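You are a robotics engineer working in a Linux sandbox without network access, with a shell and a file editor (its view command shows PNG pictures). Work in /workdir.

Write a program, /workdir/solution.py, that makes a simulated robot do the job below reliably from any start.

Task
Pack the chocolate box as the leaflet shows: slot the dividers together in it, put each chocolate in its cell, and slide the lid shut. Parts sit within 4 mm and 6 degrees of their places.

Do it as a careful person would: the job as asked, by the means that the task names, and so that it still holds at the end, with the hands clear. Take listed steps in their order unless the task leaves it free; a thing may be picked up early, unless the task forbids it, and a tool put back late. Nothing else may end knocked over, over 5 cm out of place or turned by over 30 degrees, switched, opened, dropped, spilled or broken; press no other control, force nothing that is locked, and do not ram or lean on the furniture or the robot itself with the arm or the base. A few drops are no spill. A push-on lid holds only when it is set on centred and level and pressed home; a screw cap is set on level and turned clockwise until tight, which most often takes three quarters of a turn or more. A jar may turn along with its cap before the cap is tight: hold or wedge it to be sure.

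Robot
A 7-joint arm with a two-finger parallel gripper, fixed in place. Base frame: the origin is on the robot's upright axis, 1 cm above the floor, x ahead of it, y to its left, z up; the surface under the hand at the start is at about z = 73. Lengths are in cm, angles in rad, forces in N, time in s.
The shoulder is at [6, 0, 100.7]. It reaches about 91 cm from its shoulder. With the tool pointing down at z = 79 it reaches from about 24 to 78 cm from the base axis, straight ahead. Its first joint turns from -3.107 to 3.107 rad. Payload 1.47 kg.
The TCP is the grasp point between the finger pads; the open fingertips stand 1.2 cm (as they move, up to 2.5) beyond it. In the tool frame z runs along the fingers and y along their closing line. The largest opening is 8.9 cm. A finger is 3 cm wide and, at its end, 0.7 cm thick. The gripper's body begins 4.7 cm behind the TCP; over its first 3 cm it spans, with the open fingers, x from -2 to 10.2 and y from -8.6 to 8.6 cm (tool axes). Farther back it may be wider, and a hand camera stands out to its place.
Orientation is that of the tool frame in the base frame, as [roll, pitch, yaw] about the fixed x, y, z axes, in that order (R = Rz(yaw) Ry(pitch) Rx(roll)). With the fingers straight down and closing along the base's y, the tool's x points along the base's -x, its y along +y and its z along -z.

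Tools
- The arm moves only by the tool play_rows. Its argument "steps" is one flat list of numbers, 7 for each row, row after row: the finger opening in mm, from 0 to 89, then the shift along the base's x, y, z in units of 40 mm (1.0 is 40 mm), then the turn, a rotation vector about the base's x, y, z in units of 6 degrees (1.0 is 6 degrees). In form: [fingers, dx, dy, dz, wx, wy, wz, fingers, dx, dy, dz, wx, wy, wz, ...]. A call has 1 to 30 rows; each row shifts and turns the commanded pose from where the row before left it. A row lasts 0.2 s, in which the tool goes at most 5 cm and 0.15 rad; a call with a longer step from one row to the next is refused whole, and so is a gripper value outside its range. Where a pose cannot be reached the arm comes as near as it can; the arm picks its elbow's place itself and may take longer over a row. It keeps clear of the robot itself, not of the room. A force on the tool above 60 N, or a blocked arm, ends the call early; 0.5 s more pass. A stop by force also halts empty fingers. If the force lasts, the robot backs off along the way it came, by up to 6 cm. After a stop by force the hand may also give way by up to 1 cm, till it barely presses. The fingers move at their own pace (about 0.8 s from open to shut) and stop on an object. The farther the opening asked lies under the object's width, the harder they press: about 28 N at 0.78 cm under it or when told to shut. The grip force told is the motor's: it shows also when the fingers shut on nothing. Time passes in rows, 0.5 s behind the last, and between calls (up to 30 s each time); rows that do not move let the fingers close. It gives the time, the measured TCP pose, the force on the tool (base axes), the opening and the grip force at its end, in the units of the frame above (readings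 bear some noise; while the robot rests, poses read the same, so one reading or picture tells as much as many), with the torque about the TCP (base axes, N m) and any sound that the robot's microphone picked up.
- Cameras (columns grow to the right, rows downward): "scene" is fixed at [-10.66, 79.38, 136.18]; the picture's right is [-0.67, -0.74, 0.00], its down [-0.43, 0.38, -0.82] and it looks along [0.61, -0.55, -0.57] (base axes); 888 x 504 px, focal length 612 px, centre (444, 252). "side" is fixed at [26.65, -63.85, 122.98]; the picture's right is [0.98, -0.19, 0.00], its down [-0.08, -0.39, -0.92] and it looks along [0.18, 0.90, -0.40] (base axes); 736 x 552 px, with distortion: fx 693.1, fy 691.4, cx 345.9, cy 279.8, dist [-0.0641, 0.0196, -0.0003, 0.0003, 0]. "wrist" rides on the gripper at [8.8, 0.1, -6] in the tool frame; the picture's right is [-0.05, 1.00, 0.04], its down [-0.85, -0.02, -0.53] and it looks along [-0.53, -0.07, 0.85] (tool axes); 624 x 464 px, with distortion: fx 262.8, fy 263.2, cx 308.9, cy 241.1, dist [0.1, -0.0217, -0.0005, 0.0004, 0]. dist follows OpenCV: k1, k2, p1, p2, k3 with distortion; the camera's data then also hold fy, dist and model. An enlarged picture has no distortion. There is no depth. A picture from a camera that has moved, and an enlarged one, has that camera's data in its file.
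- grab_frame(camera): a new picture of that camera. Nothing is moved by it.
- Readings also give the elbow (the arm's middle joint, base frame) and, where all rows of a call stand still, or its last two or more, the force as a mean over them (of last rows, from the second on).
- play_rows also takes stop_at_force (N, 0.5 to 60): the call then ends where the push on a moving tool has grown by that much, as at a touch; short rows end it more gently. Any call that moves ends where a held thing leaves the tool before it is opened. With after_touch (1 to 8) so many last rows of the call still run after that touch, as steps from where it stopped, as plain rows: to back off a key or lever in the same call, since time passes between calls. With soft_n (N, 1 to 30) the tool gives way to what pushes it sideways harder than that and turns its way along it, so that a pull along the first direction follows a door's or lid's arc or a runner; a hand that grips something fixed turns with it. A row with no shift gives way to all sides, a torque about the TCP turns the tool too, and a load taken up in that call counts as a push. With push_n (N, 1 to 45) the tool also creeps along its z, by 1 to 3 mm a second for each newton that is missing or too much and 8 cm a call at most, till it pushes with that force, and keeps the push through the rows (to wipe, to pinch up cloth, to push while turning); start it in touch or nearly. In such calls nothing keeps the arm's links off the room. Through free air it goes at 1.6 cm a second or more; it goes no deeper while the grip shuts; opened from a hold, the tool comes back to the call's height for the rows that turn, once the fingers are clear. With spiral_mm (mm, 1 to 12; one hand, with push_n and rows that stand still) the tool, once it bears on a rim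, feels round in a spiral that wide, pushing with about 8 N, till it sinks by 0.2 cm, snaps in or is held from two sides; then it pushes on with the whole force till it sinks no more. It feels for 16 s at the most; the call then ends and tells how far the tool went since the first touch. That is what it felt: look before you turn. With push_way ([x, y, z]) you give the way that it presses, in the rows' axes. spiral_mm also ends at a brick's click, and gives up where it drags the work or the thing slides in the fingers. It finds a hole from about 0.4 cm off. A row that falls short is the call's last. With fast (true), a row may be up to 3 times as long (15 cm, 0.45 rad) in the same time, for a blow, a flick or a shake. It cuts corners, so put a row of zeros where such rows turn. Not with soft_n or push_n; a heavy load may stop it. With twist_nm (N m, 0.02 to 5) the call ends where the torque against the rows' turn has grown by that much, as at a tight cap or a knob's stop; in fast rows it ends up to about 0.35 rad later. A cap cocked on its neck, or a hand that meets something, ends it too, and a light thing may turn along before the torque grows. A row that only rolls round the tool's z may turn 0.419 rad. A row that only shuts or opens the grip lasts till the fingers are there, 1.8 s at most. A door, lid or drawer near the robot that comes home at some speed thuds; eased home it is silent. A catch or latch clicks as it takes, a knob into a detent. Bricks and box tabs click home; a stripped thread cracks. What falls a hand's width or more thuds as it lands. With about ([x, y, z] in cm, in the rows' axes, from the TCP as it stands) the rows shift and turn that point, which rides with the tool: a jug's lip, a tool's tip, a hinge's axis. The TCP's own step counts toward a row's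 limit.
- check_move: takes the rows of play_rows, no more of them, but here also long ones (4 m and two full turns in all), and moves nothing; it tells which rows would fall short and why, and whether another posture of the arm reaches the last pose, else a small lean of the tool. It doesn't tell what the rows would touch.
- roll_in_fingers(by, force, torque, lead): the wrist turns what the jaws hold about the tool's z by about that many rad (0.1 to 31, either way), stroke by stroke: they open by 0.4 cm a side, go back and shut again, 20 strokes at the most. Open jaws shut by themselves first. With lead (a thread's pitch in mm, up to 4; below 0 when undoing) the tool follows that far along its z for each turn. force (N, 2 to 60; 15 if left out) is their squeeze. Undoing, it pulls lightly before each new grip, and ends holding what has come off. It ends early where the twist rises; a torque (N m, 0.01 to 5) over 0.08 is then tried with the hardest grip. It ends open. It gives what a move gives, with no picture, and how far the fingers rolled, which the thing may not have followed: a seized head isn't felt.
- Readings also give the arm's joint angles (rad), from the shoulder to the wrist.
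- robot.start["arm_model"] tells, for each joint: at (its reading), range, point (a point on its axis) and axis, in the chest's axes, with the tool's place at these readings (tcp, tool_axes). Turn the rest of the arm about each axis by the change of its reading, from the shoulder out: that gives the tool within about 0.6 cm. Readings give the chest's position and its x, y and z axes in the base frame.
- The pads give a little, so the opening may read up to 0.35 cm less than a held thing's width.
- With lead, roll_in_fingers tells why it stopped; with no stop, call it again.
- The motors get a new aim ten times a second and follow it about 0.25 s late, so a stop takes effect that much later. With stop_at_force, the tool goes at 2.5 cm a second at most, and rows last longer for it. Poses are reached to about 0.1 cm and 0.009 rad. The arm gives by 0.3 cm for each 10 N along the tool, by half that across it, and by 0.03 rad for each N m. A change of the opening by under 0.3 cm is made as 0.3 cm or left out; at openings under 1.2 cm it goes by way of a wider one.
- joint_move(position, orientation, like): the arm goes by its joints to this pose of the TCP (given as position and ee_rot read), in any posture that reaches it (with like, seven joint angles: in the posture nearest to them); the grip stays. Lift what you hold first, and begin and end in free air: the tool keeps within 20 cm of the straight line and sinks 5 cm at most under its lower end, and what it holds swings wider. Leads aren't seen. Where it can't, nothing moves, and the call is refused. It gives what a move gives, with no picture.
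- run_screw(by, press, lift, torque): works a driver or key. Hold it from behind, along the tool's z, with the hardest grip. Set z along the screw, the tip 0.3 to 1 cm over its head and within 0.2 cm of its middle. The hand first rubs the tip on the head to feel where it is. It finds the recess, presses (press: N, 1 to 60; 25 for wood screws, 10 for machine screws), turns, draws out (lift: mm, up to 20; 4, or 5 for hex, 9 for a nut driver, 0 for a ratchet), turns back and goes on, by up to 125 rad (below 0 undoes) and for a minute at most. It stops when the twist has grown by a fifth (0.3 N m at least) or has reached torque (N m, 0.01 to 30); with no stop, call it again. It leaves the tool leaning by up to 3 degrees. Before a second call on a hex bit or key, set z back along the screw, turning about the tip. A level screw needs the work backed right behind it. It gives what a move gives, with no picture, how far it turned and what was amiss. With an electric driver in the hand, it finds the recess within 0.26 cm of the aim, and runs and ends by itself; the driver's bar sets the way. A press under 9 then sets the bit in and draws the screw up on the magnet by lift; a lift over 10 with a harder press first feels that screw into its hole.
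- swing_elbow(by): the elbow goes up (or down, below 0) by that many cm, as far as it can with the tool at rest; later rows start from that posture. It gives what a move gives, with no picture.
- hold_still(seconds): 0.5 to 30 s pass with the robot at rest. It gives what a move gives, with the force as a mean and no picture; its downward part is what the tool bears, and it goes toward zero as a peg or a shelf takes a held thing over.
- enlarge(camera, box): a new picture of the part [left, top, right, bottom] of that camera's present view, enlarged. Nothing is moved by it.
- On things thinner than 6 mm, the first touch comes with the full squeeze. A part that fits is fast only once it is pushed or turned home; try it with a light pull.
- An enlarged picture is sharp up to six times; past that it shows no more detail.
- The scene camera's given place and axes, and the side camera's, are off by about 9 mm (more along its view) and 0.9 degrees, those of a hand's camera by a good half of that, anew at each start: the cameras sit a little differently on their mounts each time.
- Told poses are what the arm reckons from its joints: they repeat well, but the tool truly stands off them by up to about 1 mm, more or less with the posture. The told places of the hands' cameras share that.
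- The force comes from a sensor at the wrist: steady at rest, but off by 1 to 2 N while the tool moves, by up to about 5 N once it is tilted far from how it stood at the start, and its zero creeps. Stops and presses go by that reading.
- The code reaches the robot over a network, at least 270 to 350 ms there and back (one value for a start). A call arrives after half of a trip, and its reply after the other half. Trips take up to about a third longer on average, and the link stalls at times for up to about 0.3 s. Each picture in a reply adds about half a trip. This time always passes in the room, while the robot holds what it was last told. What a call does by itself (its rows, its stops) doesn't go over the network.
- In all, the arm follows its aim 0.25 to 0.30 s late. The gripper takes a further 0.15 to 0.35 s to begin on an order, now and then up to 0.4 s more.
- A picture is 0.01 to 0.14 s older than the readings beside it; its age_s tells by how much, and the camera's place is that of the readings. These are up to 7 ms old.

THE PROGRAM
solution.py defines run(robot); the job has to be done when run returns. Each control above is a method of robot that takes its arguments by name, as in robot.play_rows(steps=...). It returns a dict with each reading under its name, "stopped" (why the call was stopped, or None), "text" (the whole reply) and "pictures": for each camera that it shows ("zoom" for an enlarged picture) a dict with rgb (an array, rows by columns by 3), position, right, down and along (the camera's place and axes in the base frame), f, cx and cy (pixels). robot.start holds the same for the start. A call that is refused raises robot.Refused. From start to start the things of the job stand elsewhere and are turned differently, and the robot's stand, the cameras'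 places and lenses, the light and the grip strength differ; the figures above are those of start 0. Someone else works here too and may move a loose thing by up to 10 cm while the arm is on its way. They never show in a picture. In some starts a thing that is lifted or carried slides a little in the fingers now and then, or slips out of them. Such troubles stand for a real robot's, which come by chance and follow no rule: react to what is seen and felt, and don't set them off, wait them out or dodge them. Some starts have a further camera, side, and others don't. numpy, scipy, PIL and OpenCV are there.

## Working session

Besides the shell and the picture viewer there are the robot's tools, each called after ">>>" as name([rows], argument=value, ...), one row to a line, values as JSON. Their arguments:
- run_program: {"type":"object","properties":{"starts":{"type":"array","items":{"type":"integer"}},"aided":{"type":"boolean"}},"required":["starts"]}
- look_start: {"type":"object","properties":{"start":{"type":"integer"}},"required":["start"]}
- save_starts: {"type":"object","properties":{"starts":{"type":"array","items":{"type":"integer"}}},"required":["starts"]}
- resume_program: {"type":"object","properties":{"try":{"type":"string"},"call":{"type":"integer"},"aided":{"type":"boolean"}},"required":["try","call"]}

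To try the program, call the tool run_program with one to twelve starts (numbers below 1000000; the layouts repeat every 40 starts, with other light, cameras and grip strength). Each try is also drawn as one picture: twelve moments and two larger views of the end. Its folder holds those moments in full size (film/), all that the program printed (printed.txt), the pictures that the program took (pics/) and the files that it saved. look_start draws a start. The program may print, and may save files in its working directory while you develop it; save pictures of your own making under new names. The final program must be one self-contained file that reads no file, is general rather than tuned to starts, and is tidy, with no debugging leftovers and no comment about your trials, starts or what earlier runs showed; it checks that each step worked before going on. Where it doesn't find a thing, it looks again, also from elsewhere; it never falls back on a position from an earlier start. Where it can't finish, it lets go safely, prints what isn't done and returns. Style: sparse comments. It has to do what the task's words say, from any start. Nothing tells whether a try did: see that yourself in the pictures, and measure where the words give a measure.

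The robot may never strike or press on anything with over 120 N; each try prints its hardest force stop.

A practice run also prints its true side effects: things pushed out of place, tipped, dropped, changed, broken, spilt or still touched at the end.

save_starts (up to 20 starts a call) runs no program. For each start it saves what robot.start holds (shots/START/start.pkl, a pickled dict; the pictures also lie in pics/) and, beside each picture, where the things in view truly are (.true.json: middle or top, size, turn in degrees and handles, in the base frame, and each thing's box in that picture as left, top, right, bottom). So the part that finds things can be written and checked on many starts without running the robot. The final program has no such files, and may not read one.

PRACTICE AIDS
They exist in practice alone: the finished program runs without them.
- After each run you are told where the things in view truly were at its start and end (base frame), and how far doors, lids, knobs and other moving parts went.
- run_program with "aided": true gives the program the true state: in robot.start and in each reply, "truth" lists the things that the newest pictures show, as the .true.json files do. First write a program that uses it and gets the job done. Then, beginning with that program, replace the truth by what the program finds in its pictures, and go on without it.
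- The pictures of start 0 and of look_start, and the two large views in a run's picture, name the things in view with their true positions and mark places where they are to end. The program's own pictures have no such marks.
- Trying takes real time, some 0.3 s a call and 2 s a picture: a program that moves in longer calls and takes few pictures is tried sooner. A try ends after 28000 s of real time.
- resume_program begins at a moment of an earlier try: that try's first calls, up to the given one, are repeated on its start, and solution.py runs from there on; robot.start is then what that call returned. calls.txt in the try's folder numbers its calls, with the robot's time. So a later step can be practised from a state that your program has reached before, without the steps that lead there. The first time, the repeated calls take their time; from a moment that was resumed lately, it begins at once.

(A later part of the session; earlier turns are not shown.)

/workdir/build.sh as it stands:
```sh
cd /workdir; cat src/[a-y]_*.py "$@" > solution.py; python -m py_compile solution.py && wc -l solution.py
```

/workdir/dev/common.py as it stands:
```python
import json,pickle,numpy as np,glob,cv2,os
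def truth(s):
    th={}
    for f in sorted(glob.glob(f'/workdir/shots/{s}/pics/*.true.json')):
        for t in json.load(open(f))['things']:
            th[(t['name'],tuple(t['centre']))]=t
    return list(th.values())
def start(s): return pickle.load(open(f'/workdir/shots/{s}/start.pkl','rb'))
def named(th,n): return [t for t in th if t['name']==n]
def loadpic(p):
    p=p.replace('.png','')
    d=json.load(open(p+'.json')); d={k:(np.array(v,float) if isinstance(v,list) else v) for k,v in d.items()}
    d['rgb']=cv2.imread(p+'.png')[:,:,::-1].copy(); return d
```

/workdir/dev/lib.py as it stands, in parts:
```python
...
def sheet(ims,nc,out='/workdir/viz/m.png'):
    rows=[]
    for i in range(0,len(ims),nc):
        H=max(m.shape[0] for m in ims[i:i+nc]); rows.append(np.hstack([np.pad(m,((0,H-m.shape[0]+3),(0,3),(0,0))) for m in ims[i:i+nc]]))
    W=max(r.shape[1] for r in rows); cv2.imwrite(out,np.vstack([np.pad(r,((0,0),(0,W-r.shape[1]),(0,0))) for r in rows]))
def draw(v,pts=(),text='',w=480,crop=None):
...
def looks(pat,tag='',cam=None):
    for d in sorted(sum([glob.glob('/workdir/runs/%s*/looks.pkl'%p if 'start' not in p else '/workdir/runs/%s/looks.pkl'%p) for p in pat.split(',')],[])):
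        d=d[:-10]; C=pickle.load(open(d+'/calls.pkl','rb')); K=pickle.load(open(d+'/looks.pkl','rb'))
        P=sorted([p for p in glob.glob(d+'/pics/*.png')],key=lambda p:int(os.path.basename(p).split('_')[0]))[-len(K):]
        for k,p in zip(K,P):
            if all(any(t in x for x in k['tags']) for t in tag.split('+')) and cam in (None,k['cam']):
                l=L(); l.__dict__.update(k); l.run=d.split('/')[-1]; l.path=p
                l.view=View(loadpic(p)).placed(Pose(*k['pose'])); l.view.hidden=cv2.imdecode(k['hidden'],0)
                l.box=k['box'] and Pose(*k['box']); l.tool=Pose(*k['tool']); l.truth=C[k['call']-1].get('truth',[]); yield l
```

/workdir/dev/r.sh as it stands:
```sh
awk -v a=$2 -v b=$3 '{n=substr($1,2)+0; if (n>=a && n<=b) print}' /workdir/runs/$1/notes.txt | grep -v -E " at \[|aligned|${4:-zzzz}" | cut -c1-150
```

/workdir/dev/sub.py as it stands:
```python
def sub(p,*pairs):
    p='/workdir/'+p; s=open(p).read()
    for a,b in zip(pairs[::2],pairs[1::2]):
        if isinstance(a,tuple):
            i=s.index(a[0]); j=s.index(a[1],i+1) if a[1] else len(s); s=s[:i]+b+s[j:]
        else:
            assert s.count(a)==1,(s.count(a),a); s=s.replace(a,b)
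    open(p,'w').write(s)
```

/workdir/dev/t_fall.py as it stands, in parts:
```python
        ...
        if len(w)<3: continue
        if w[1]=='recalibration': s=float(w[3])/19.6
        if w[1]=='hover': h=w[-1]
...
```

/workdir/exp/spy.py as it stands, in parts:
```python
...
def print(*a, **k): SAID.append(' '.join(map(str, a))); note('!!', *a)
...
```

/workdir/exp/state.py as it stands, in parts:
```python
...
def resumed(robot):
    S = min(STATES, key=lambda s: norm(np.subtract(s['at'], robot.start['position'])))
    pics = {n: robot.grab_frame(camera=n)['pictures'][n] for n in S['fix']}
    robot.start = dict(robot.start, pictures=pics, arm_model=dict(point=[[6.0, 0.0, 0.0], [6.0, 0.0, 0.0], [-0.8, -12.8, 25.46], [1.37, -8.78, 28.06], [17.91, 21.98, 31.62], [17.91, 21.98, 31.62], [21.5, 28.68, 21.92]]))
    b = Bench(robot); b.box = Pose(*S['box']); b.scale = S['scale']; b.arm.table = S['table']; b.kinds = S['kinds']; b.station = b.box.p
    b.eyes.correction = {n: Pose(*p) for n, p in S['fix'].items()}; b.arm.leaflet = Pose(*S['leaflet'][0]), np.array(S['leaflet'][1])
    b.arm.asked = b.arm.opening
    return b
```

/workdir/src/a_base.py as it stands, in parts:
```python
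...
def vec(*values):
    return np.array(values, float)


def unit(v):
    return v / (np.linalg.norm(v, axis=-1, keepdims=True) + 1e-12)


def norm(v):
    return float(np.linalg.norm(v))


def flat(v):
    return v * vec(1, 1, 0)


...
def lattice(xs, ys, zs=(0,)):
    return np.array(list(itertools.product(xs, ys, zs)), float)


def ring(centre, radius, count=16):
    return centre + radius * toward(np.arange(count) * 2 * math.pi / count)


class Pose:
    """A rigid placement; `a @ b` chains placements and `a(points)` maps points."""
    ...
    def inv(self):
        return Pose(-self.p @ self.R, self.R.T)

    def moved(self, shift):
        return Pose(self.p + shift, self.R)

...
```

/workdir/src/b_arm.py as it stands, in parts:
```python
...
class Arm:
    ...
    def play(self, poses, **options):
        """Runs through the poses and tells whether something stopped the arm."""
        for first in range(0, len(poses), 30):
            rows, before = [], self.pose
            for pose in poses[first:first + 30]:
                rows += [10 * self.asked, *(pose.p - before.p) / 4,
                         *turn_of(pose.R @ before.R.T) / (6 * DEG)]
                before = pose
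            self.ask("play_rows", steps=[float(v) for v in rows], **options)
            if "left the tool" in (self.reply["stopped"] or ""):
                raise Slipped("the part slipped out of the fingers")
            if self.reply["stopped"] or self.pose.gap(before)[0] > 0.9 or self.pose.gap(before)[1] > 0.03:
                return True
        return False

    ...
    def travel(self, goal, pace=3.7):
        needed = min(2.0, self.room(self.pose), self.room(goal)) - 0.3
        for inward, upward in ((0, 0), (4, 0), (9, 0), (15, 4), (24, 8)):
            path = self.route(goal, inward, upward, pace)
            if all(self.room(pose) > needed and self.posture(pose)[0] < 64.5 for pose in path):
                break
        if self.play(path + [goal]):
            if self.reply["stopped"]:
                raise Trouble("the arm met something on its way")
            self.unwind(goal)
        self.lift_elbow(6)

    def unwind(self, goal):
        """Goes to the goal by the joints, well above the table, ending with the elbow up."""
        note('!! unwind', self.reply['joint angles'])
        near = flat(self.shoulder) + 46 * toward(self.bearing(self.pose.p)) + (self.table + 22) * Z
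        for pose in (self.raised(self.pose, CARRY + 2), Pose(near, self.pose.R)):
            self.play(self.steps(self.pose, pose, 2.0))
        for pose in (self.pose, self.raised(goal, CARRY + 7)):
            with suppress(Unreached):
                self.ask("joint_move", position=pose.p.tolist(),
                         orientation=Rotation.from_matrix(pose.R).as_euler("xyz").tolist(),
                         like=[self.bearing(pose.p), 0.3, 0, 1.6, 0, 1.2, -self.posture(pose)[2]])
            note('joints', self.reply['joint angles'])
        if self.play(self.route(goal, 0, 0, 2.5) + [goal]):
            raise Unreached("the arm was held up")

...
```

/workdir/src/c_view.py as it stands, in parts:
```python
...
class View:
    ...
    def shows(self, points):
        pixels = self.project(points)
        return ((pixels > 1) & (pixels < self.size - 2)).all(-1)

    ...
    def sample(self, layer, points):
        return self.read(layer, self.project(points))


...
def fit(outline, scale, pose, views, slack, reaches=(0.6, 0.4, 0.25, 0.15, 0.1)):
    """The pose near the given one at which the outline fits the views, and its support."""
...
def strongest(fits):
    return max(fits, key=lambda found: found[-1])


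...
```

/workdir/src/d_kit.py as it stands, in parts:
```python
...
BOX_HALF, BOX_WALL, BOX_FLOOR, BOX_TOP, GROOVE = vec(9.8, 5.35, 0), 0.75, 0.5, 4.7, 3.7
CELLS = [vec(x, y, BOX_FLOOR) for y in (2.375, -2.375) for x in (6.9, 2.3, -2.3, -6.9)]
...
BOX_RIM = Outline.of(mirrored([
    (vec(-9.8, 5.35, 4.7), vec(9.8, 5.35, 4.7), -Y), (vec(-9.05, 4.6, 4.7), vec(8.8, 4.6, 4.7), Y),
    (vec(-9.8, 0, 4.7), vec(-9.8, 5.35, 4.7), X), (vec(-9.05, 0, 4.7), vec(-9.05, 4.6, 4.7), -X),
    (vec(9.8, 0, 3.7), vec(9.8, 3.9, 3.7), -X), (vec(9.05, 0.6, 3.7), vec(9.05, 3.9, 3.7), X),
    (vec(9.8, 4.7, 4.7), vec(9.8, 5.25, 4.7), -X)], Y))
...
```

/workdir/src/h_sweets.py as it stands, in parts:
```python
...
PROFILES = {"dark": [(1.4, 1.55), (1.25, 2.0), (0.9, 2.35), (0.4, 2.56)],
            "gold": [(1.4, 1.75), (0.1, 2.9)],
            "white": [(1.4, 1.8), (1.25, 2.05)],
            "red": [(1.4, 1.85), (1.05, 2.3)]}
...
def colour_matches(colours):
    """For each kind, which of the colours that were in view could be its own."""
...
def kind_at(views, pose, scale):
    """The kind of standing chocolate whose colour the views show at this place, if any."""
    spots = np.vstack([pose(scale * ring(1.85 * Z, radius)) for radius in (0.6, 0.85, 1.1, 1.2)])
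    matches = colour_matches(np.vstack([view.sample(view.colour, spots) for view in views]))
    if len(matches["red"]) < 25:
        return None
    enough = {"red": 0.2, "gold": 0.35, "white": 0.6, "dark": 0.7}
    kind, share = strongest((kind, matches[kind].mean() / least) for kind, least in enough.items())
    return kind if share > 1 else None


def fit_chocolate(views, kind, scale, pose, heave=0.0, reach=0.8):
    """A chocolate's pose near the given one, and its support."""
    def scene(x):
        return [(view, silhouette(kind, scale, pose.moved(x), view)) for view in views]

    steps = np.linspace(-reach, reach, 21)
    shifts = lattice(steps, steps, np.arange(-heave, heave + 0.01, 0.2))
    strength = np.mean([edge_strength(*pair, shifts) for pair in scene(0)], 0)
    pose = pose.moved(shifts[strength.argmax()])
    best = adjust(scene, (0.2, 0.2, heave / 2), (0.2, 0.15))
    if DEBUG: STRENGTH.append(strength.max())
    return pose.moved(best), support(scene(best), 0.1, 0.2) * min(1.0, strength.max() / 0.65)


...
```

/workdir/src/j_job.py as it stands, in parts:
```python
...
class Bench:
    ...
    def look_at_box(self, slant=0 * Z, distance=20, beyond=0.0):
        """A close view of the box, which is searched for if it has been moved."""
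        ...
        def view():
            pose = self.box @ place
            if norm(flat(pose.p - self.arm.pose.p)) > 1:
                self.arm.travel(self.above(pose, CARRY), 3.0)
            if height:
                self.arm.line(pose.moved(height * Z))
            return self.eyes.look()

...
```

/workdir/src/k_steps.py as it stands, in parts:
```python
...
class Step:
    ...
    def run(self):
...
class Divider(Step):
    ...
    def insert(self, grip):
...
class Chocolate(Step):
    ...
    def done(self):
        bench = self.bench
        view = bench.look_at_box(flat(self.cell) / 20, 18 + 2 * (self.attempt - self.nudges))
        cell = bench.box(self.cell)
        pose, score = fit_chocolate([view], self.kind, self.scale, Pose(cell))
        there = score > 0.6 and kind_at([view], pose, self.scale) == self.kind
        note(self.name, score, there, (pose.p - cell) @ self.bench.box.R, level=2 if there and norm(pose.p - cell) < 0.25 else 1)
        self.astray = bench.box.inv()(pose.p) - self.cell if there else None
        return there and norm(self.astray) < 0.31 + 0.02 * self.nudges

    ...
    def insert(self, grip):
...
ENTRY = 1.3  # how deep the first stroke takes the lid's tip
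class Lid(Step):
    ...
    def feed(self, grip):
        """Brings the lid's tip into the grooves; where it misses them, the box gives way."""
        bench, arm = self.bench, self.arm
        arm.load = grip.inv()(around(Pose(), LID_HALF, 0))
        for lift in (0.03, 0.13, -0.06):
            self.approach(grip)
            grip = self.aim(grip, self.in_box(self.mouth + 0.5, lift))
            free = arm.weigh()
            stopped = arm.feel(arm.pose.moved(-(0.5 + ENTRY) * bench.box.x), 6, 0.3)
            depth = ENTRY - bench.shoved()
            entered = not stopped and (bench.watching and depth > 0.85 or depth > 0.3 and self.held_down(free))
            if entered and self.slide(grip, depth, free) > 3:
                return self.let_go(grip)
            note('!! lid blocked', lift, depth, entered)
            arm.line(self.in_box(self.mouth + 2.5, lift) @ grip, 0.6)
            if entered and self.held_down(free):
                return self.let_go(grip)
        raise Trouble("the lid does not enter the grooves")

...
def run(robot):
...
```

```bash
cd /workdir/dev && export OMP_NUM_THREADS=1 OPENBLAS_NUM_THREADS=1; grep -E "Chocolate.*False" ../runs/0{38,42,58,63}*/notes.txt | cut -c9-; cat > t_kind.py <<'E'
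from lib import *
out=[]
for l in looks('032,033,038,042,058,060,061,062,063','Chocolate.done'):
    i=int(l.step.split()[1])-1; kind=l.kinds[i]; cell=l.box(l.scale*CELLS[i])
    if not l.truth or l.view.pose.p[2]>l.table+33: continue
    box,sc=fit(BOX_RIM,l.scale,l.box,[l.view],(0.5,0.5,0.1,0,0,0.04)); cell=box(l.scale*CELLS[i])
    if sc<.6: continue
    t=[t for t in l.truth if t['name'].startswith(kind) and norm(flat(vec(*t['centre'])-cell))<1 and t['tilt']<5]
    pose,score=fit_chocolate([l.view],kind,l.scale,Pose(cell))
    spots=np.vstack([pose(l.scale*ring(1.85*Z,r)) for r in (0.6,0.85,1.1,1.2)])
    out.append(dict(run=l.run,call=l.call,kind=kind,there=bool(t),score=score,col=l.view.sample(l.view.colour,spots),im=draw(l.view,[],'%s %d'%(l.run[:3]+l.run[9:],l.call),130,ring(cell+2*Z,2.6))))
pickle.dump(out,open('kind.pkl','wb'))
E
python t_kind.py; cat > t_kind2.py <<'E'
from lib import *
O=pickle.load(open('kind.pkl','rb')); ims=[]
for kind in PROFILES:
    S=[o for o in O if o['kind']==kind and o['there']]
    for o in S: o['m']={k:v.mean() for k,v in colour_matches(o['col']).items()}
    S.sort(key=lambda o:o['m'][kind]); print(kind,len(S),'own',np.round([o['m'][kind] for o in S[:8]],2),'others max',{k:round(max(o['m'][k] for o in S),2) for k in PROFILES if k!=kind},'score',np.sort([o['score'] for o in S])[:4].round(2))
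    ims+=[o['im'] for o in S[:6]+sorted(S,key=lambda o:o['score'])[:2]]
print([(o['kind'],round(o['score'],2)) for o in O if not o['there']])
sheet(ims,8)
E
python t_kind2.py
```

```text
038_start47/notes.txt:#225 Chocolate 3 (gold) 0.22 False [0.59 0.60 0.001]
038_start49/notes.txt:#206 Chocolate 2 (white) 0.33 False [-0.59 0.65 0.000]
038_start50/notes.txt:#327 Chocolate 8 (white) 0.18 False [0.55 0.79 -0.003]
038_start51/notes.txt:#239 Chocolate 3 (gold) 0.22 False [-0.64 0.53 0.000]
042_start63/notes.txt:#394 Chocolate 6 (dark) 0.19 False [-0.55 -0.74 0.000]
058_start72/notes.txt:#275 Chocolate 5 (gold) 0.23 False [-0.45 -0.54 0.000]
058_start72/notes.txt:#297 Chocolate 5 (gold) 0.31 False [-0.39 -0.55 0.000]
058_start75/notes.txt:#268 Chocolate 4 (dark) 0.42 False [0.64 0.21 0.000]
058_start77/notes.txt:#200 Chocolate 2 (white) 0.24 False [0.59 0.38 0.001]
063_start74/notes.txt:#323 Chocolate 6 (dark) 0.96 False [-0.03 0.05 0.000]
063_start74/notes.txt:#443 Chocolate 6 (dark) 0.93 False [-0.06 0.04 0.000]
063_start74/notes.txt:#562 Chocolate 6 (dark) 0.96 False [0.019 0.06 0.000]
063_start74/notes.txt:#654 Chocolate 6 (dark) 0.82 False [0.016 0.04 0.000]
063_start80/notes.txt:#241 Chocolate 3 (gold) 0.27 False [-0.73 0.35 0.000]
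063_start83/notes.txt:#323 Chocolate 8 (white) 1.00 False [-0.14 0.02 -0.000]
063_start85/notes.txt:#343 Chocolate 8 (white) 0.29 False [-0.59 0.62 0.000]
063_start86/notes.txt:#287 Chocolate 3 (gold) 0.23 False [0.73 -0.65 0.004]
dark 130 own [0.75 0.8  0.89 0.95 0.95 0.95 0.95 0.95] others max {'gold': 0.08, 'white': 0.05, 'red': 0.31} score [0.82 0.93 0.93 0.96]
gold 121 own [0.45 0.48 0.5  0.59 0.61 0.61 0.61 0.62] others max {'dark': 1.0, 'white': 0.0, 'red': 0.0} score [0.89 0.93 0.93 0.96]
white 119 own [0.91 1.   1.   1.   1.   1.   1.   1.  ] others max {'dark': 0.04, 'gold': 0.0, 'red': 0.0} score [0.75 0.75 0.82 0.86]
red 118 own [0.38 0.44 0.44 0.44 0.47 0.52 0.52 0.53] others max {'dark': 0.22, 'gold': 0.0, 'white': 0.27} score [0.93 0.93 0.96 1.  ]
[('red', 0.34), ('dark', 0.2), ('gold', 0.22), ('white', 0.33), ('white', 0.18), ('gold', 0.22), ('dark', 0.19), ('gold', 0.23), ('gold', 0.31), ('dark', 0.42), ('white', 0.24), ('red', 0.19), ('red', 0.19), ('gold', 0.27), ('white', 0.29), ('gold', 0.23)]
```

View /workdir/viz/m.png

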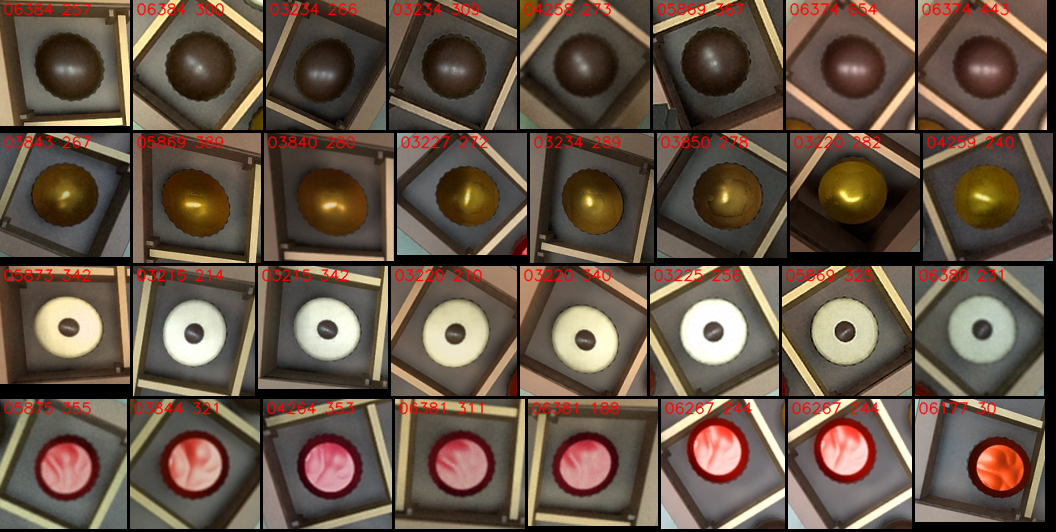

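```bash
cd /workdir/dev && export OMP_NUM_THREADS=1 OPENBLAS_NUM_THREADS=1; sed -n 76,160p ../src/h_sweets.py; grep -n "colour_matches\|kind_at" ../src/*.py | cut -c1-60; cat > t_kind3.py <<'E'
from lib import *
H=dict(dark=1.3,gold=1.47,white=1.1,red=1.17); out=[]
for l in looks('02,03,04,05,06','',cam='wrist'):
    tag='find' if any('Platter.find' in t for t in l.tags[:4]) else 'done' if any('Chocolate.done' in t for t in l.tags) else 'survey' if any('Bench.survey' in t for t in l.tags) else None
    if not tag or not l.truth: continue
    for t in l.truth:
        kind=t['name'].split()[0]
        if kind not in H or t['tilt']>5: continue
        s=t['size'][2]/2/H[kind]; s=min(max(s,.92),1); pose=Pose(vec(*t['centre'])-H[kind]*s*Z)
        if not l.view.shows(ring(pose(2*Z),1.5)).all(): continue
        if tag=='done' and norm(flat(l.box(l.scale*CELLS[int(l.step.split()[1])-1])-pose.p))>1: continue
        if tag!='done' and l.box and (abs(l.box.inv()(pose.p))<BOX_HALF)[:2].all(): continue
        if tag=='find' and hash((l.run,l.call))%3: continue
        pose,score=fit_chocolate([l.view],kind,s,pose,reach=1.2 if tag=='survey' else .4)
        if score<.7: continue
        spots=np.vstack([pose(s*ring(1.85*Z,r)) for r in (0.6,0.85,1.1,1.2)])
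        out.append(dict(run=l.run,call=l.call,kind=kind,tag=tag,col=l.view.sample(l.view.colour,spots),im=draw(l.view,[],l.run[:3]+l.run[9:],90,ring(pose(2*Z),2.2))))
pickle.dump(out,open('kind3.pkl','wb')); print(len(out),len({o['run'][9:] for o in out}))
E
time python t_kind3.py
```

```text
def chocolates_in(views, centre, radius, scale, heave=0.0):
    """Pairs of kind and pose of the chocolates that stand round the centre, at about its height."""
    found = []
    for pose in round_things(views, centre, radius, scale):
        kind = kind_at(views, pose, scale)
        if kind and norm(pose.p - centre) < 1.5 * radius:
            pose, score = fit_chocolate(views, kind, scale, pose, heave)
            if DEBUG>1: print(kind,'%.2f'%score,end=' | ')
            whole = all(view.shows(ring(pose(Z), 1.5)).all() for view in views)
            new = all(norm(pose.p - other.p) > 2 for _, other in found)
            if score > 0.7 and whole and new and kind_at(views, pose, scale) == kind:
                found.append((kind, pose))
    return found


def skin(views, profile, scale, pose):
    """The colours of the body with this profile, where it faces the cameras."""
    radial, points, normals = ring(0, 1, 20), [], []
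    for (low, high), share in itertools.product(itertools.pairwise(np.array(profile)), (0.3, 0.7)):
        radius, height = low + share * (high - low)
        outward, upward = unit(high - low)[::-1] * (1, -1)
        points.append(pose(scale * (radius * radial + height * Z)))
        normals.append((outward * radial + upward * Z) @ pose.R.T)
    points, normals = np.vstack(points), np.vstack(normals)
    return np.vstack([view.sample(view.colour, points)[(unit(view.pose.p - points) * normals).sum(1) > 0.25]
                      for view in views])


def likeness(views, kind, scale, pose):
    """Near 1 where the views show a dark cup and a top of the kind's colour; a truffle is redder than its cup."""
    cup = skin(views, [(0, 0)] + CUP, scale, pose)
    top = skin(views, [(1.4, 1.2)] + PROFILES[kind] + [(0, PROFILES[kind][-1][1])], scale, pose)
    shares = [np.append(colour_matches(part)[sort], [0.8] * 10).mean() for part, sort in ((cup, "dark"), (top, kind))]
    if kind == "dark" and np.isfinite(cup).any() and np.isfinite(top).any():
        low, high = (np.nanmedian((part[:, 0] + 5) / (part[:, 1] + 5)) for part in (cup, top))
        shares.append(np.clip(high / low, 0.85, 1.1) ** 3)
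    return math.prod(shares)


def fit_tumbled(views, kind, scale, middle):
    """The kind, pose and support of a chocolate that may lie any way up about this middle."""
    def scene(x):
        return [(view, silhouette(kind, scale, guess.nudged(x) @ foot, view)) for view in views]

    foot, steps, guesses, fits = Pose(-scale * PROFILES[kind][-1][1] / 2 * Z), np.arange(-3, 4) * 0.13, [], []
    shifts = lattice(steps, steps, (-0.6, -0.3, 0, 0.3))
    for degrees in RESTING_TILTS[kind]:
        for way in ring(0, 1, 18 if degrees % 180 else 1):
            guess = Pose(middle, turn(degrees * DEG * way))
            strength = np.mean([edge_strength(*pair, shifts) for pair in scene(np.zeros(6))], 0)
            guess = guess.moved(shifts[strength.argmax()])
            guesses.append((strength.max() + likeness(views, kind, scale, guess @ foot) + (degrees == 0), guess))
    for _, guess in sorted(guesses, key=lambda pair: -pair[0])[:7]:
        best = adjust(scene, (0.2, 0.2, 0.2, *[0.15 * math.sin(guess.tilt)] * 2, 0), (0.25, 0.2, 0.15))
        pose = guess.nudged(best) @ foot
        strength = np.mean([edge_strength(*pair, np.zeros((1, 3))) for pair in scene(best)])
        score = strength * math.sqrt(likeness(views, kind, scale, pose) * support(scene(best), 0.07, 0.2))
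        fits.append((kind, pose, score * (1.07 if pose.z[2] > 0.9 else 1)))
    if DEBUG: STRENGTH.append(fits)
    return strongest(fits)


def tumbled_in(views, centre, radius, scale, ignored):
    """Pairs of kind and pose of the chocolates round the centre, any way up, the clearest first."""
    fits = []
    for spot in round_things(views, centre, radius, scale)[:16]:
        middle = spot(1.3 * scale * Z)
        disc = np.vstack([ring(middle, size) for size in (0.5, 0.9, 1.15, 1.35)])
        matches = colour_matches(np.vstack([view.sample(view.colour, disc) for view in views]))
        if not ignored(middle) and matches["dark"].sum() > 0.12 * len(disc) * len(views):
            kinds = [kind for kind in ("red", "gold") if matches[kind].mean() > 0.018] or ("white", "dark")
            fits.append(strongest(fit_tumbled(views, kind, scale, middle) for kind in kinds))
    fits.sort(key=lambda found: -found[-1])
    note('tumbled', [(kind, math.acos(pose.z[2] * 0.999) // DEG, score) for kind, pose, score in fits])
    return [(kind, pose) for kind, pose, score in fits if score > (0.5 if kind == "dark" else 0.35)]
../src/h_sweets.py:27:def colour_matches(colours):
../src/h_sweets.py:38:def kind_at(views, pose, scale):
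../src/h_sweets.py:41:    matches = colour_matches(np.vstack
../src/h_sweets.py:81:        kind = kind_at(views, pose, sc
../src/h_sweets.py:87:            if score > 0.7 and whole a
../src/h_sweets.py:109:    shares = [np.append(colour_matche
../src/h_sweets.py:145:        matches = colour_matches(np.v
../src/k_steps.py:599:        there = score > 0.6 and kind_a
7397 88
real	8m6.427s
user	7m1.658s
sys	0m17.741s
```

```bash
cd /workdir/dev && export OMP_NUM_THREADS=1 OPENBLAS_NUM_THREADS=1; cat > t_kind4.py <<'E'
from lib import *
from collections import Counter
O=pickle.load(open('kind3.pkl','rb')); K=list(PROFILES)
for o in O: o['col']=o['col'][np.isfinite(o['col']).all(1)]
O=[o for o in O if len(o['col'])>=40]
def old(c):
    m=colour_matches(c); k,s=strongest((k,m[k].mean()/l) for k,l in {"red": 0.2, "gold": 0.35, "white": 0.6, "dark": 0.7}.items()); return k if s>1 else None
def conf(f):
    for tag in('find','done','survey'): print(tag,sum(o['tag']==tag for o in O),dict(Counter((o['kind'],f(o['col'])) for o in O if o['tag']==tag and f(o['col'])!=o['kind'])))
if __name__=='__main__':
  conf(old)
  for k in K:
    M=np.array([[colour_matches(o['col'])[j].mean() for j in K] for o in O if o['kind']==k and o['tag']!='survey'])
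    print(k,*['%s %s'%(j,np.percentile(M[:,i],[0,.5,5] if j==k else [95,99.5,100]).round(2)) for i,j in enumerate(K)])
  B=[o for o in O if o['tag']!='survey' and old(o['col'])!=o['kind']]
  sheet([o['im'] for o in B[:48]],12)
E
python t_kind4.py
```

```text
find 3601 {}
done 799 {('dark', 'red'): 2}
survey 2873 {('red', None): 108, ('gold', None): 14, ('gold', 'dark'): 1, ('dark', None): 3}
dark dark [0.77 0.94 0.98] gold [0.   0.   0.08] white [0.02 0.05 0.12] red [0.   0.19 0.3 ]
gold dark [0.94 1.   1.  ] gold [0.42 0.5  0.72] white [0.02 0.06 0.09] red [0.   0.   0.06]
white dark [0.02 0.06 0.27] gold [0. 0. 0.] white [0.73 0.94 1.  ] red [0. 0. 0.]
red dark [0.06 0.19 0.34] gold [0. 0. 0.] white [0.06 0.25 0.38] red [0.34 0.42 0.55]
```

View /workdir/viz/m.png

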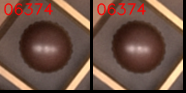

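```bash
cd /workdir && python - <<'E'
import sys; sys.path.insert(0,'dev')
from sub import sub
sub('src/h_sweets.py',('''    enough = {"red": 0.2''','''

def fit_chocolate'''),'''    enough = {"gold": 0.33, "dark": 0.65, "red": 0.2, "white": 0.6}
    return next((kind for kind, least in enough.items() if matches[kind].mean() > least), None)
''')
E
cd dev; export OMP_NUM_THREADS=1 OPENBLAS_NUM_THREADS=1; python - <<'E'
from t_kind4 import *
def new(c):
    m=colour_matches(c); return next((k for k,l in {"gold": 0.33, "dark": 0.65, "red": 0.2, "white": 0.6}.items() if m[k].mean()>l),None)
conf(new)
ims=[]
for l in looks('063_start83','Chocolate.done'):
    if l.call in(323,409):
        v=l.view; v.rgb=v.rgb.copy(); v.rgb[v.hidden>0,1]=200; ims.append(draw(v,[ring(l.box(l.scale*CELLS[7])+1.8*Z,1.2)],l.call,420))
for l in looks('063_start80,063_start84,063_start88','Bench.shoved'):
    if (l.run[-2:],l.call) in [(r,c-k) for r,c in(('80',422),('84',393),('88',439)) for k in (0,1)]:
        ims.append(draw(l.view,[],'%s %d %s'%(l.run,l.call,l.cam),420,l.box(lattice((5,12),(-6,6),(2,6)))))
sheet(ims,3)
E
```

```text
find 3601 {}
done 799 {}
survey 2873 {('red', None): 108, ('gold', None): 14, ('gold', 'dark'): 1, ('dark', None): 3}
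```

View /workdir/viz/m.png

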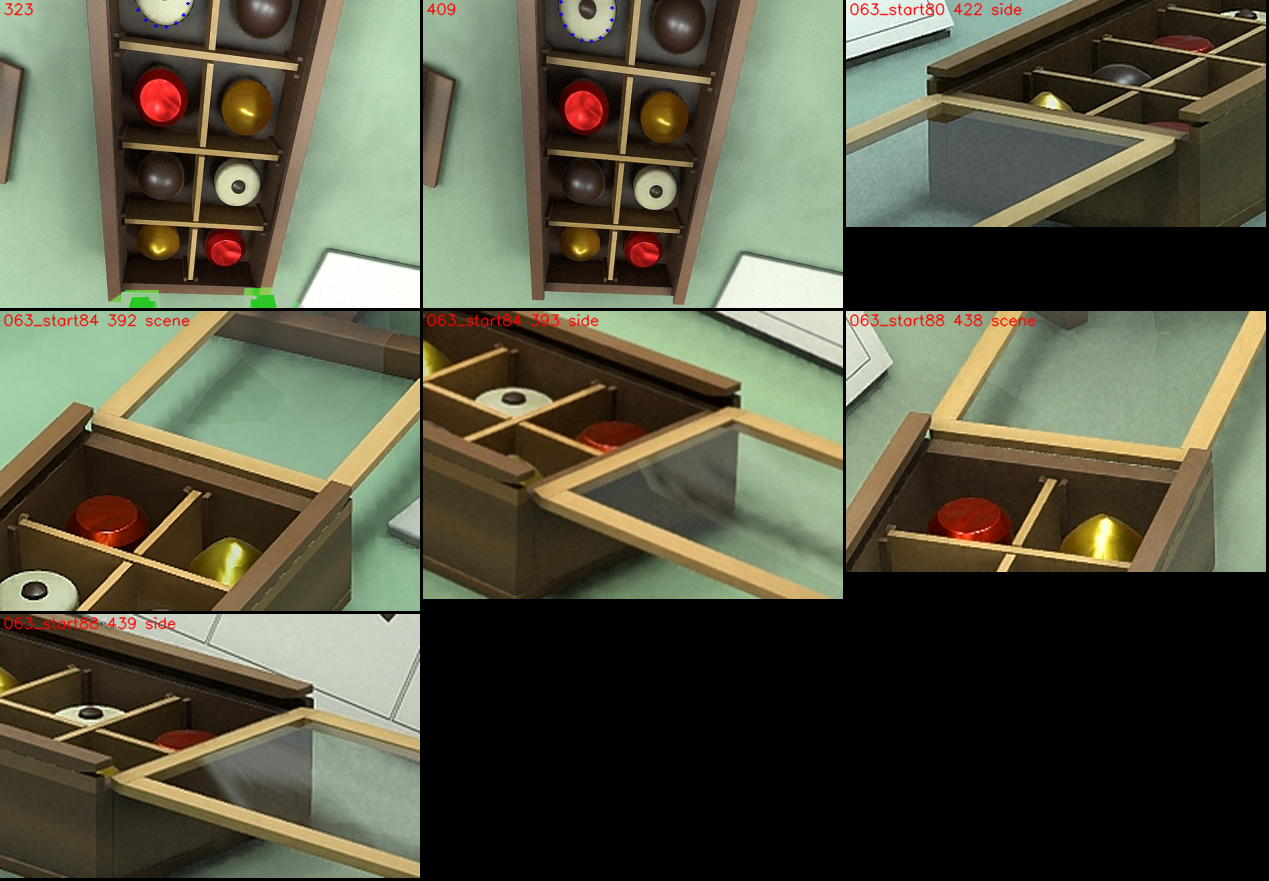

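```bash
cd /workdir/dev; export OMP_NUM_THREADS=1 OPENBLAS_NUM_THREADS=1; cat > t_wander.py <<'E'
from lib import *
P=lambda r:Pose(r['position'],Rotation.from_euler('xyz',r['ee_rot']).as_matrix()); R=[]
for d in sorted(sum([glob.glob('/workdir/runs/%s*'%p) for p in sys.argv[1:]],[])):
    C=pickle.load(open(d+'/calls.pkl','rb')); last=None
    for l in open(d+'/notes.txt'):
        w=l.replace('[',' ').replace(']',' ').split()
        if len(w)<3: continue
        if w[1]=='tip' and w[2]!='error': last=int(w[0][1:]),float(w[3])
        elif w[1]=='recalibration': s=float(w[3])/19.6
        elif w[1]=='shoved' and last:
            n=max(i for i in range(int(w[0][1:])) if C[i]['name']=='play_rows'); a,b,t=P(C[n-1]),P(C[n]),P(C[last[0]-1])
            way=unit(flat(b.p-a.p)); tip=a.inv()(a(2.3*Z)+17.3*way)
            ref=t(tip)[2]+0.03*last[1]-s*1.0
            R.append((a(tip)[2]-ref,b(tip)[2]-ref,float(w[3]),C[n]['force'][2]-C[n-1]['force'][2],d.split('/')[-1])); last=None
for r in sorted(R,key=lambda r:r[0]+r[1]): print('%.2f %.2f | %.2f %.1fN %s'%r)
E
python t_wander.py 042 047 049 050 058 063 | column -c 160
```

```text
bash: column: command not found
Exception ignored on flushing sys.stdout:
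BrokenPipeError: [Errno 32] Broken pipe
```

```bash
cd /workdir/dev; export OMP_NUM_THREADS=1 OPENBLAS_NUM_THREADS=1; python t_wander.py 042 047 049 050 058 063 | sed 's/_start/-/' | paste - -
```

```text
-0.13 -0.15 | -1.61 -0.1N 049-149	-0.04 -0.08 | -1.26 0.5N 063-88
-0.02 -0.06 | -0.46 0.3N 063-87	0.01 -0.07 | 0.00 0.4N 042-57
-0.01 -0.05 | -0.01 0.2N 042-59	-0.01 -0.03 | -0.05 0.0N 063-81
-0.03 -0.02 | -0.04 -0.2N 063-85	-0.02 -0.02 | -0.02 -0.5N 042-54
0.00 -0.04 | 0.01 -0.1N 063-83	0.02 -0.05 | -0.01 -0.2N 058-67
-0.02 -0.02 | -0.12 -0.7N 058-75	-0.01 -0.02 | -0.59 0.2N 050-149
-0.02 0.02 | -1.58 0.2N 049-149	0.02 -0.01 | -0.01 -0.1N 058-69
0.02 -0.00 | -0.01 -0.4N 050-20	0.04 -0.01 | -0.33 -0.1N 042-64
-0.02 0.04 | 0.05 -0.3N 042-65	-0.01 0.05 | -1.37 0.4N 063-84
0.03 0.00 | -0.23 0.0N 058-77	0.02 0.02 | 0.02 0.0N 047-56
0.01 0.03 | -1.63 -0.2N 049-149	0.04 0.01 | 0.00 -0.1N 058-66
0.06 -0.01 | -0.01 0.1N 063-74	0.09 -0.03 | -0.70 -0.7N 042-63
0.05 0.02 | -0.33 0.2N 049-157	0.04 0.03 | 0.02 -0.9N 049-149
0.04 0.02 | -0.00 -0.4N 042-3	0.09 -0.02 | -0.68 -0.8N 058-75
0.05 0.03 | 0.01 -0.4N 049-150	0.06 0.01 | -0.02 0.1N 058-68
0.06 0.01 | -0.01 -0.2N 042-58	0.01 0.07 | -0.06 0.1N 063-86
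0.08 0.01 | 0.02 0.2N 063-88	0.05 0.04 | 0.00 -0.1N 058-71
0.04 0.06 | 0.01 -0.2N 063-82	0.07 0.04 | 0.04 0.2N 058-72
0.08 0.05 | -0.22 0.2N 063-89	0.09 0.03 | -1.37 0.0N 063-80
0.09 0.04 | -0.03 -0.3N 058-73	0.13 0.01 | -0.01 -1.3N 058-70
0.12 0.03 | -0.01 -0.5N 042-61	0.09 0.07 | 0.00 1.6N 042-55
0.09 0.09 | -0.00 0.1N 063-66	0.14 0.04 | -0.10 -0.8N 050-43
0.06 0.12 | -0.04 0.2N 050-50	0.09 0.10 | -0.04 -1.2N 058-76
0.11 0.09 | 0.02 -0.6N 063-84	0.13 0.09 | -0.73 -0.8N 050-20
0.09 0.13 | 0.00 -0.4N 063-80	0.15 0.07 | -0.60 -0.7N 050-55
0.16 0.08 | -0.32 -0.6N 042-60	0.13 0.10 | -0.19 -0.2N 050-40
0.16 0.11 | -0.75 -0.6N 050-155	0.18 0.11 | -1.05 0.0N 050-20
0.17 0.19 | -1.50 0.0N 049-149	0.19 0.17 | -1.19 0.8N 058-75
0.24 0.14 | -0.96 -0.8N 050-149	0.27 0.18 | -1.17 -0.4N 050-20
```

```bash
cd /workdir && python - <<'E'
import sys; sys.path.insert(0,'dev')
from sub import sub
sub('src/k_steps.py',
'for lift in (0.03, 0.13, -0.06):','for lift in (0.12, 0.23, 0.02):',
'arm.pose.moved(-(0.5 + ENTRY) * bench.box.x), 6, 0.3)','arm.pose.moved(-(0.5 + ENTRY) * bench.box.x - 0.1 * Z), 6, 0.3)',
'''        view = bench.look_at_box(flat(self.cell) / 20, 18 + 2 * (self.attempt - self.nudges))
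        cell = bench.box(self.cell)
''','''        for distance in (18, 24, 30):
            view = bench.look_at_box(flat(self.cell) / 20, distance + 2 * (self.attempt - self.nudges))
            cell = bench.box(self.cell)
            if view.shows(ring(cell + 1.5 * Z, 1.8)).all():
                break
''')
E
cd dev; grep -c unwind ../runs/0{38,42,58,63}*/notes.txt | grep -v ':0'; python - <<'E'
from lib import *
for r,n in (('063_start82',347),('063_start84',331),('063_start83',394)):
    C=pickle.load(open('../runs/%s/calls.pkl'%r,'rb')); K=pickle.load(open('../runs/%s/looks.pkl'%r,'rb'))
    print(r,[k['tags'][:4] for k in K if k['call']>n][0])
    for i in range(n-4,n+6):
        c=C[i]
        if 'position' in c:
            p=Pose(c['position'],Rotation.from_euler('xyz',c['ee_rot']).as_matrix())
            print(i+1,c['name'][:6],p.p.round(),(p.p-24.7*p.z).round(),np.round(c['joint angles'],1),np.round(c['elbow']))
E
```

```text
../runs/038_start53/notes.txt:1
../runs/042_start55/notes.txt:1
../runs/042_start65/notes.txt:1
../runs/063_start82/notes.txt:1
../runs/063_start83/notes.txt:1
../runs/063_start84/notes.txt:1
063_start82 ['Eyes.look_from', 'Bench.look_at_box', 'Chocolate.done', 'Step.run']
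344 play_r [39. 44. 79.] [ 39.  44. 104.] [ 3.1 -1.2 -1.8  1.8 -1.2  1.3  1.5] [ 34.   3. 111.]
345 play_r [39. 44. 79.] [ 39.  44. 104.] [ 3.1 -1.2 -1.8  1.8 -1.2  1.3  1.5] [ 34.   3. 111.]
346 play_r [39. 44. 84.] [ 39.  44. 108.] [ 3.  -1.1 -1.7  1.8 -1.1  1.3  1.4] [ 33.   2. 113.]
347 play_r [38. 44. 84.] [ 34.  45. 108.] [ 3.1 -1.3 -1.5  1.8 -1.4  1.6  1.7] [ 35.   3. 108.]
348 play_r [38. 44. 86.] [ 35.  45. 110.] [ 3.1 -1.3 -1.5  1.8 -1.4  1.6  1.7] [ 34.   3. 109.]
349 play_r [33. 37. 95.] [ 29.  38. 120.] [ 2.8 -1.2 -1.2  2.  -1.2  1.7  1.7] [ 33.  -3. 113.]
350 joint_ [33. 37. 95.] [ 29.  38. 119.] [ 1.  -0.   0.   2.2 -0.2  1.   1. ] [  8.   3. 130.]
351 joint_ [35. 45. 91.] [ 20.  49. 110.] [ 1.7  0.3 -0.5  2.  -0.7  0.9  1.8] [  7.  13. 128.]
352 play_r [34. 45. 84.] [ 20.  49. 104.] [ 1.7  0.4 -0.5  2.1 -0.7  0.8  1.9] [  7.  16. 126.]
063_start84 ['Bench.carry_to_box.<locals>.view', 'Bench.carry_to_box', 'Chocolate.insert', 'Chocolate.act']
328 play_r [61. 23. 78.] [ 61.  23. 102.] [ 2.9 -0.9 -2.3  1.7 -0.7  1.   0.3] [ 31.  -2. 117.]
329 play_r [61. 23. 78.] [ 61.  23. 102.] [ 2.9 -0.9 -2.3  1.7 -0.7  1.   0.3] [ 31.  -2. 117.]
330 play_r [61. 23. 84.] [ 61.  23. 108.] [ 2.8 -0.8 -2.2  1.6 -0.7  1.1  0.3] [ 29.  -3. 119.]
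331 play_r [40. 45. 84.] [ 40.  45. 108.] [ 3.1 -1.3 -1.6  1.7 -1.3  1.5  1.4] [ 35.   3. 108.]
332 play_r [40. 45. 86.] [ 40.  45. 110.] [ 3.1 -1.3 -1.6  1.7 -1.3  1.5  1.4] [ 34.   3. 109.]
333 play_r [33. 37. 95.] [ 33.  37. 120.] [ 2.8 -1.2 -1.3  2.  -1.1  1.7  1.5] [ 33.  -5. 113.]
334 joint_ [33. 37. 95.] [ 33.  37. 120.] [ 1.  -0.  -0.   2.1  0.   1.1  0.7] [  9.   4. 130.]
335 joint_ [34. 51. 91.] [ 34.  51. 115.] [ 1.1  0.4  0.   1.6 -0.   1.1  0.9] [ 14.  15. 125.]
336 play_r [34. 51. 84.] [ 34.  51. 108.] [ 1.   0.5  0.   1.7 -0.   0.9  0.9] [ 15.  17. 123.]
063_start83 ['Eyes.look_from', 'Bench.survey', 'Bench.surveys', 'Platter.spots']
392 play_r [  0.  54. 114.] [  1.  45. 137.] [ 1.4 -0.1  0.3  1.8  0.   1.1 -0. ] [  5.   3. 130.]
394 play_r [-22.  45. 114.] [-17.  37. 137.] [ 3.1 -0.2 -0.8  1.8 -0.2  1.1  0.1] [  8.   4. 130.]
395 play_r [-22.  45. 114.] [-17.  37. 137.] [ 3.1 -0.2 -0.8  1.8 -0.2  1.1  0.1] [  8.   4. 130.]
396 play_r [-18.  39.  95.] [-13.  31. 118.] [ 2.5 -0.3 -0.4  2.5 -0.2  0.5  0.1] [ 10.   0. 130.]
397 play_r [-23.  42. 106.] [-18.  34. 129.] [ 2.8 -0.2 -0.6  2.1 -0.2  0.9  0.1] [  9.   2. 130.]
399 play_r [14. 61. 93.] [  6.  55. 115.] [ 2.2  0.4 -0.7  1.8 -0.1  0.7  0.2] [ -0.  15. 126.]
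400 swing_ [14. 61. 93.] [  6.  55. 115.] [ 2.   0.4 -0.5  1.8 -0.2  0.7  0.3] [  2.  15. 126.]
```

```bash
cd /workdir/dev; python - <<'E'
from lib import *
for r,a,n in (('063_start82',150,347),('063_start84',150,331)):
    C=pickle.load(open('../runs/%s/calls.pkl'%r,'rb')); last=None
    for i in range(a,n):
        c=C[i]
        if 'position' in c and (c['name']=='swing_elbow' or last is None or abs(c['joint angles'][2]-last)>.5):
            last=c['joint angles'][2]; p=Pose(c['position'],Rotation.from_euler('xyz',c['ee_rot']).as_matrix())
            print(i+1,c['name'][:6],(p.p-24.7*p.z).round(),np.round(c['joint angles'][:4],1),np.round(c['elbow']))
    print()
for d in sorted(glob.glob('../runs/0[56][83]_*')):
    C=pickle.load(open(d+'/calls.pkl','rb')); J=np.array([c['joint angles'] for c in C if 'joint angles' in c]); print(d[-2:],'%.1f'%abs(J[:,2]).max(),'%.0f'%min(c['elbow'][2] for c in C if 'elbow' in c),end=' | ')
E
```

```text
151 play_r [ 28.  57. 119.] [1.2 0.5 0.  1.4] [ 14.  18. 123.]
231 play_r [ 67.  18. 108.] [ 0.6  0.8 -0.5  1.4] [ 27.  12. 119.]
246 swing_ [ 52.  17. 107.] [ 1.   0.4 -0.7  2.1] [ 16.  10. 127.]
262 play_r [ 49.  -2. 116.] [ 1.5 -0.3 -1.4  2.3] [ 11.  -8. 129.]
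263 swing_ [ 49.  -2. 116.] [ 1.5 -0.2 -1.4  2.3] [ 11.  -6. 130.]
265 play_r [ 65.  10. 107.] [ 2.7 -0.7 -2.4  1.7] [ 28.  -6. 120.]
266 swing_ [ 65.   9. 107.] [ 3.  -0.6 -2.7  1.7] [ 27.  -2. 122.]
271 play_r [ 48.  37. 108.] [ 3.  -0.8 -2.1  1.8] [ 29.   1. 119.]
272 swing_ [ 48.  37. 108.] [ 3.1 -0.7 -2.2  1.8] [ 28.   2. 121.]
282 swing_ [ 41.  22. 108.] [ 2.7 -0.2 -2.1  2.4] [ 15.   1. 129.]
289 swing_ [ 58.  16. 107.] [ 2.9 -0.5 -2.5  1.9] [ 24.  -2. 124.]
296 swing_ [ 45.  39. 108.] [ 3.  -0.8 -2.1  1.8] [ 28.   2. 120.]
304 swing_ [ 45.  22. 108.] [ 2.7 -0.3 -2.1  2.3] [ 19.  -1. 128.]
311 swing_ [ 69.   6. 107.] [ 2.9 -0.8 -2.7  1.5] [ 29.  -3. 119.]
316 play_r [ 41.  42. 108.] [ 3.1 -0.8 -2.   1.8] [ 29.   3. 120.]
317 swing_ [ 41.  42. 108.] [ 3.1 -0.8 -2.   1.8] [ 29.   3. 120.]
325 swing_ [ 25.  44. 108.] [ 3.1 -0.9 -1.7  2.1] [ 30.   3. 118.]
328 swing_ [ 46.  23. 116.] [ 2.5 -0.1 -2.   2.2] [ 14.   0. 129.]
333 swing_ [ 58.  23. 107.] [ 3.1 -0.6 -2.6  1.8] [ 26.   1. 123.]
338 play_r [ 39.  45. 108.] [ 3.1 -1.  -1.8  1.8] [ 32.   3. 114.]
339 swing_ [ 39.  45. 108.] [ 3.1 -1.  -1.8  1.8] [ 32.   3. 114.]

151 play_r [  9.  57. 108.] [1.3 0.5 0.2 1.8] [  9.  18. 124.]
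176 play_r [ 46.   9. 116.] [ 1.  -0.1 -0.7  2.3] [  9.  -1. 130.]
179 swing_ [ 53.  16. 107.] [ 0.7  0.3 -0.4  2.1] [ 18.   7. 127.]
215 play_r [ 45.   9. 116.] [ 1.2 -0.2 -0.9  2.4] [  9.  -4. 130.]
218 swing_ [ 55.  23. 107.] [ 0.9  0.5 -0.5  1.9] [ 19.  13. 124.]
238 play_r [ 46.   9. 116.] [ 1.5 -0.3 -1.2  2.4] [ 10.  -7. 129.]
239 swing_ [ 46.   9. 116.] [ 1.3 -0.2 -1.   2.4] [  9.  -5. 130.]
242 swing_ [ 50.  21. 107.] [ 0.9  0.3 -0.5  2.2] [ 16.   9. 127.]
260 play_r [ 45.  10. 116.] [ 1.5 -0.4 -1.2  2.4] [ 11.  -9. 129.]
261 swing_ [ 45.  10. 116.] [ 0.9 -0.1 -0.6  2.4] [  8.  -2. 130.]
306 swing_ [ 51.  32. 107.] [ 1.   0.5 -0.4  1.9] [ 18.  14. 124.]
322 play_r [ 49.   9. 116.] [ 1.9 -0.1 -1.6  2.2] [ 12.  -2. 130.]
324 play_r [ 61.  23. 107.] [ 2.9 -0.8 -2.3  1.7] [ 29.  -2. 119.]
325 swing_ [ 61.  23. 107.] [ 3.  -0.7 -2.5  1.7] [ 28.   0. 121.]
331 play_r [ 40.  45. 108.] [ 3.1 -1.3 -1.6  1.7] [ 35.   3. 108.]

51 1.6 107 | 66 1.4 111 | 67 1.0 114 | 68 1.3 117 | 69 1.1 114 | 70 1.1 111 | 71 1.0 119 | 72 1.1 114 | 73 1.1 114 | 74 0.9 122 | 75 1.3 106 | 76 0.8 109 | 77 1.1 120 | 66 1.3 111 | 74 1.3 105 | 80 1.5 109 | 81 1.2 108 | 82 2.7 104 | 83 1.2 112 | 84 2.5 107 | 85 1.0 114 | 86 3.1 111 | 87 1.4 107 | 88 1.1 113 | 89 1.2 115 | 
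```

```bash
cd /workdir && python - <<'E'
import sys; sys.path.insert(0,'dev')
from sub import sub
sub('src/b_arm.py',
'''        if self.play(path + [goal]):
            if self.reply["stopped"]:''','''        if self.play(path + [goal]) or self.shoulder_flipped() and self.reply["finger_force"] < 1:
            if self.reply["stopped"]:''',
'''    def unwind(self, goal):
''','''    def shoulder_flipped(self):
        return abs(self.reply["joint angles"][2]) > 1.9

    def unwind(self, goal):
''')
E
cd dev; bash r.sh 063_start88 439 470 'lid in hand'| head -20; bash r.sh 063_start86 80 100;  bash r.sh 063_start86 150 200 'box [01]|lower'; grep Chocolate ../runs/063_start87/notes.txt; cd ..; bash build.sh exp/spy.py
```

```text
#439 shoved 0.99 [-1.26 -0.002 0.000] -0.016
#439 !! lid blocked 0.03 0.04 False
#442 !! The lid: the part slipped out of the fingers.
#445 box 1.00 [0.018 0.03 -0.06]
#445 lid at 0.000 0.12
#449 lid 0.99
#449 lid grip 1.15 0.000 0 0.57
#451 hover 0.96
#453 took 1.37 1.15 22.60 [-0.017 0.08 -0.014]
#456 box 0.81 [-0.014 0.003 0.04]
#81 box 1.00 [-0.017 -0.03 0.02]
#83 in hand 1.00 [-0.10 0.07 -0.003] [-0.000 -0.002 0.000]
#89 bears 4.20 -inf 3.40
#89 blocked [0.09 0.004 3.84] [0.50 0.10 3.20]
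#91 box 1.00 [0.05 0.03 0.002]
#93 in hand 1.00 [0.006 0.014 0.08] [0.000 -0.04 -0.002]
#97 lower 4.20 [0.04 0.019 3.70] 0.30
#151 dividers 1 []
#151 grip [-2.16 0.000 1.34] 0.000 0 1.30
#153 hover 1.00
#156 took 0.28 0.29 19.10 [-0.001 -0.019 -0.002]
#158 !! Short divider 3: the part slipped out of the fingers.
#161 Short divider 3 0.11 1.67 0.003
#167 dividers 1 []
#167 grip [-2.16 0.000 1.34] 0.000 0 1.30
#170 hover 1.00
#172 took 0.28 0.29 18.80 [0.10 -0.008 0.12]
#173 !! Short divider 3: the part slipped out of the fingers.
#176 Short divider 3 0.11 1.67 0.003
#185 dividers 0 [[8.90 [48.74 40.37 75.38] 0.006 -0.02]]
#191 examined [[8.90 [48.69 40.30 75.39] 0.03 0.001]]
#195 took 2.76 2.75 21.20 [-0.012 -0.009 0.84]
#195 rest [-9.32 0.000 4.91] [-0.28 0.000 2.18] -1.75
#186 Chocolate 1 (red) 1.00 True [-0.08 -0.21 -0.000]
#208 Chocolate 2 (white) 1.00 True [-0.04 -0.04 -0.000]
#228 Chocolate 3 (gold) 1.00 True [0.02 -0.05 0.000]
#250 Chocolate 4 (dark) 1.00 True [0.06 -0.09 0.000]
#274 Chocolate 5 (gold) 1.00 True [-0.26 0.07 -0.000]
#296 Chocolate 6 (dark) 1.00 True [0.04 0.04 0.000]
#322 Chocolate 7 (red) 1.00 True [0.04 -0.010 0.000]
#342 Chocolate 8 (white) 1.00 True [-0.13 -0.09 -0.000]
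2478 solution.py
```

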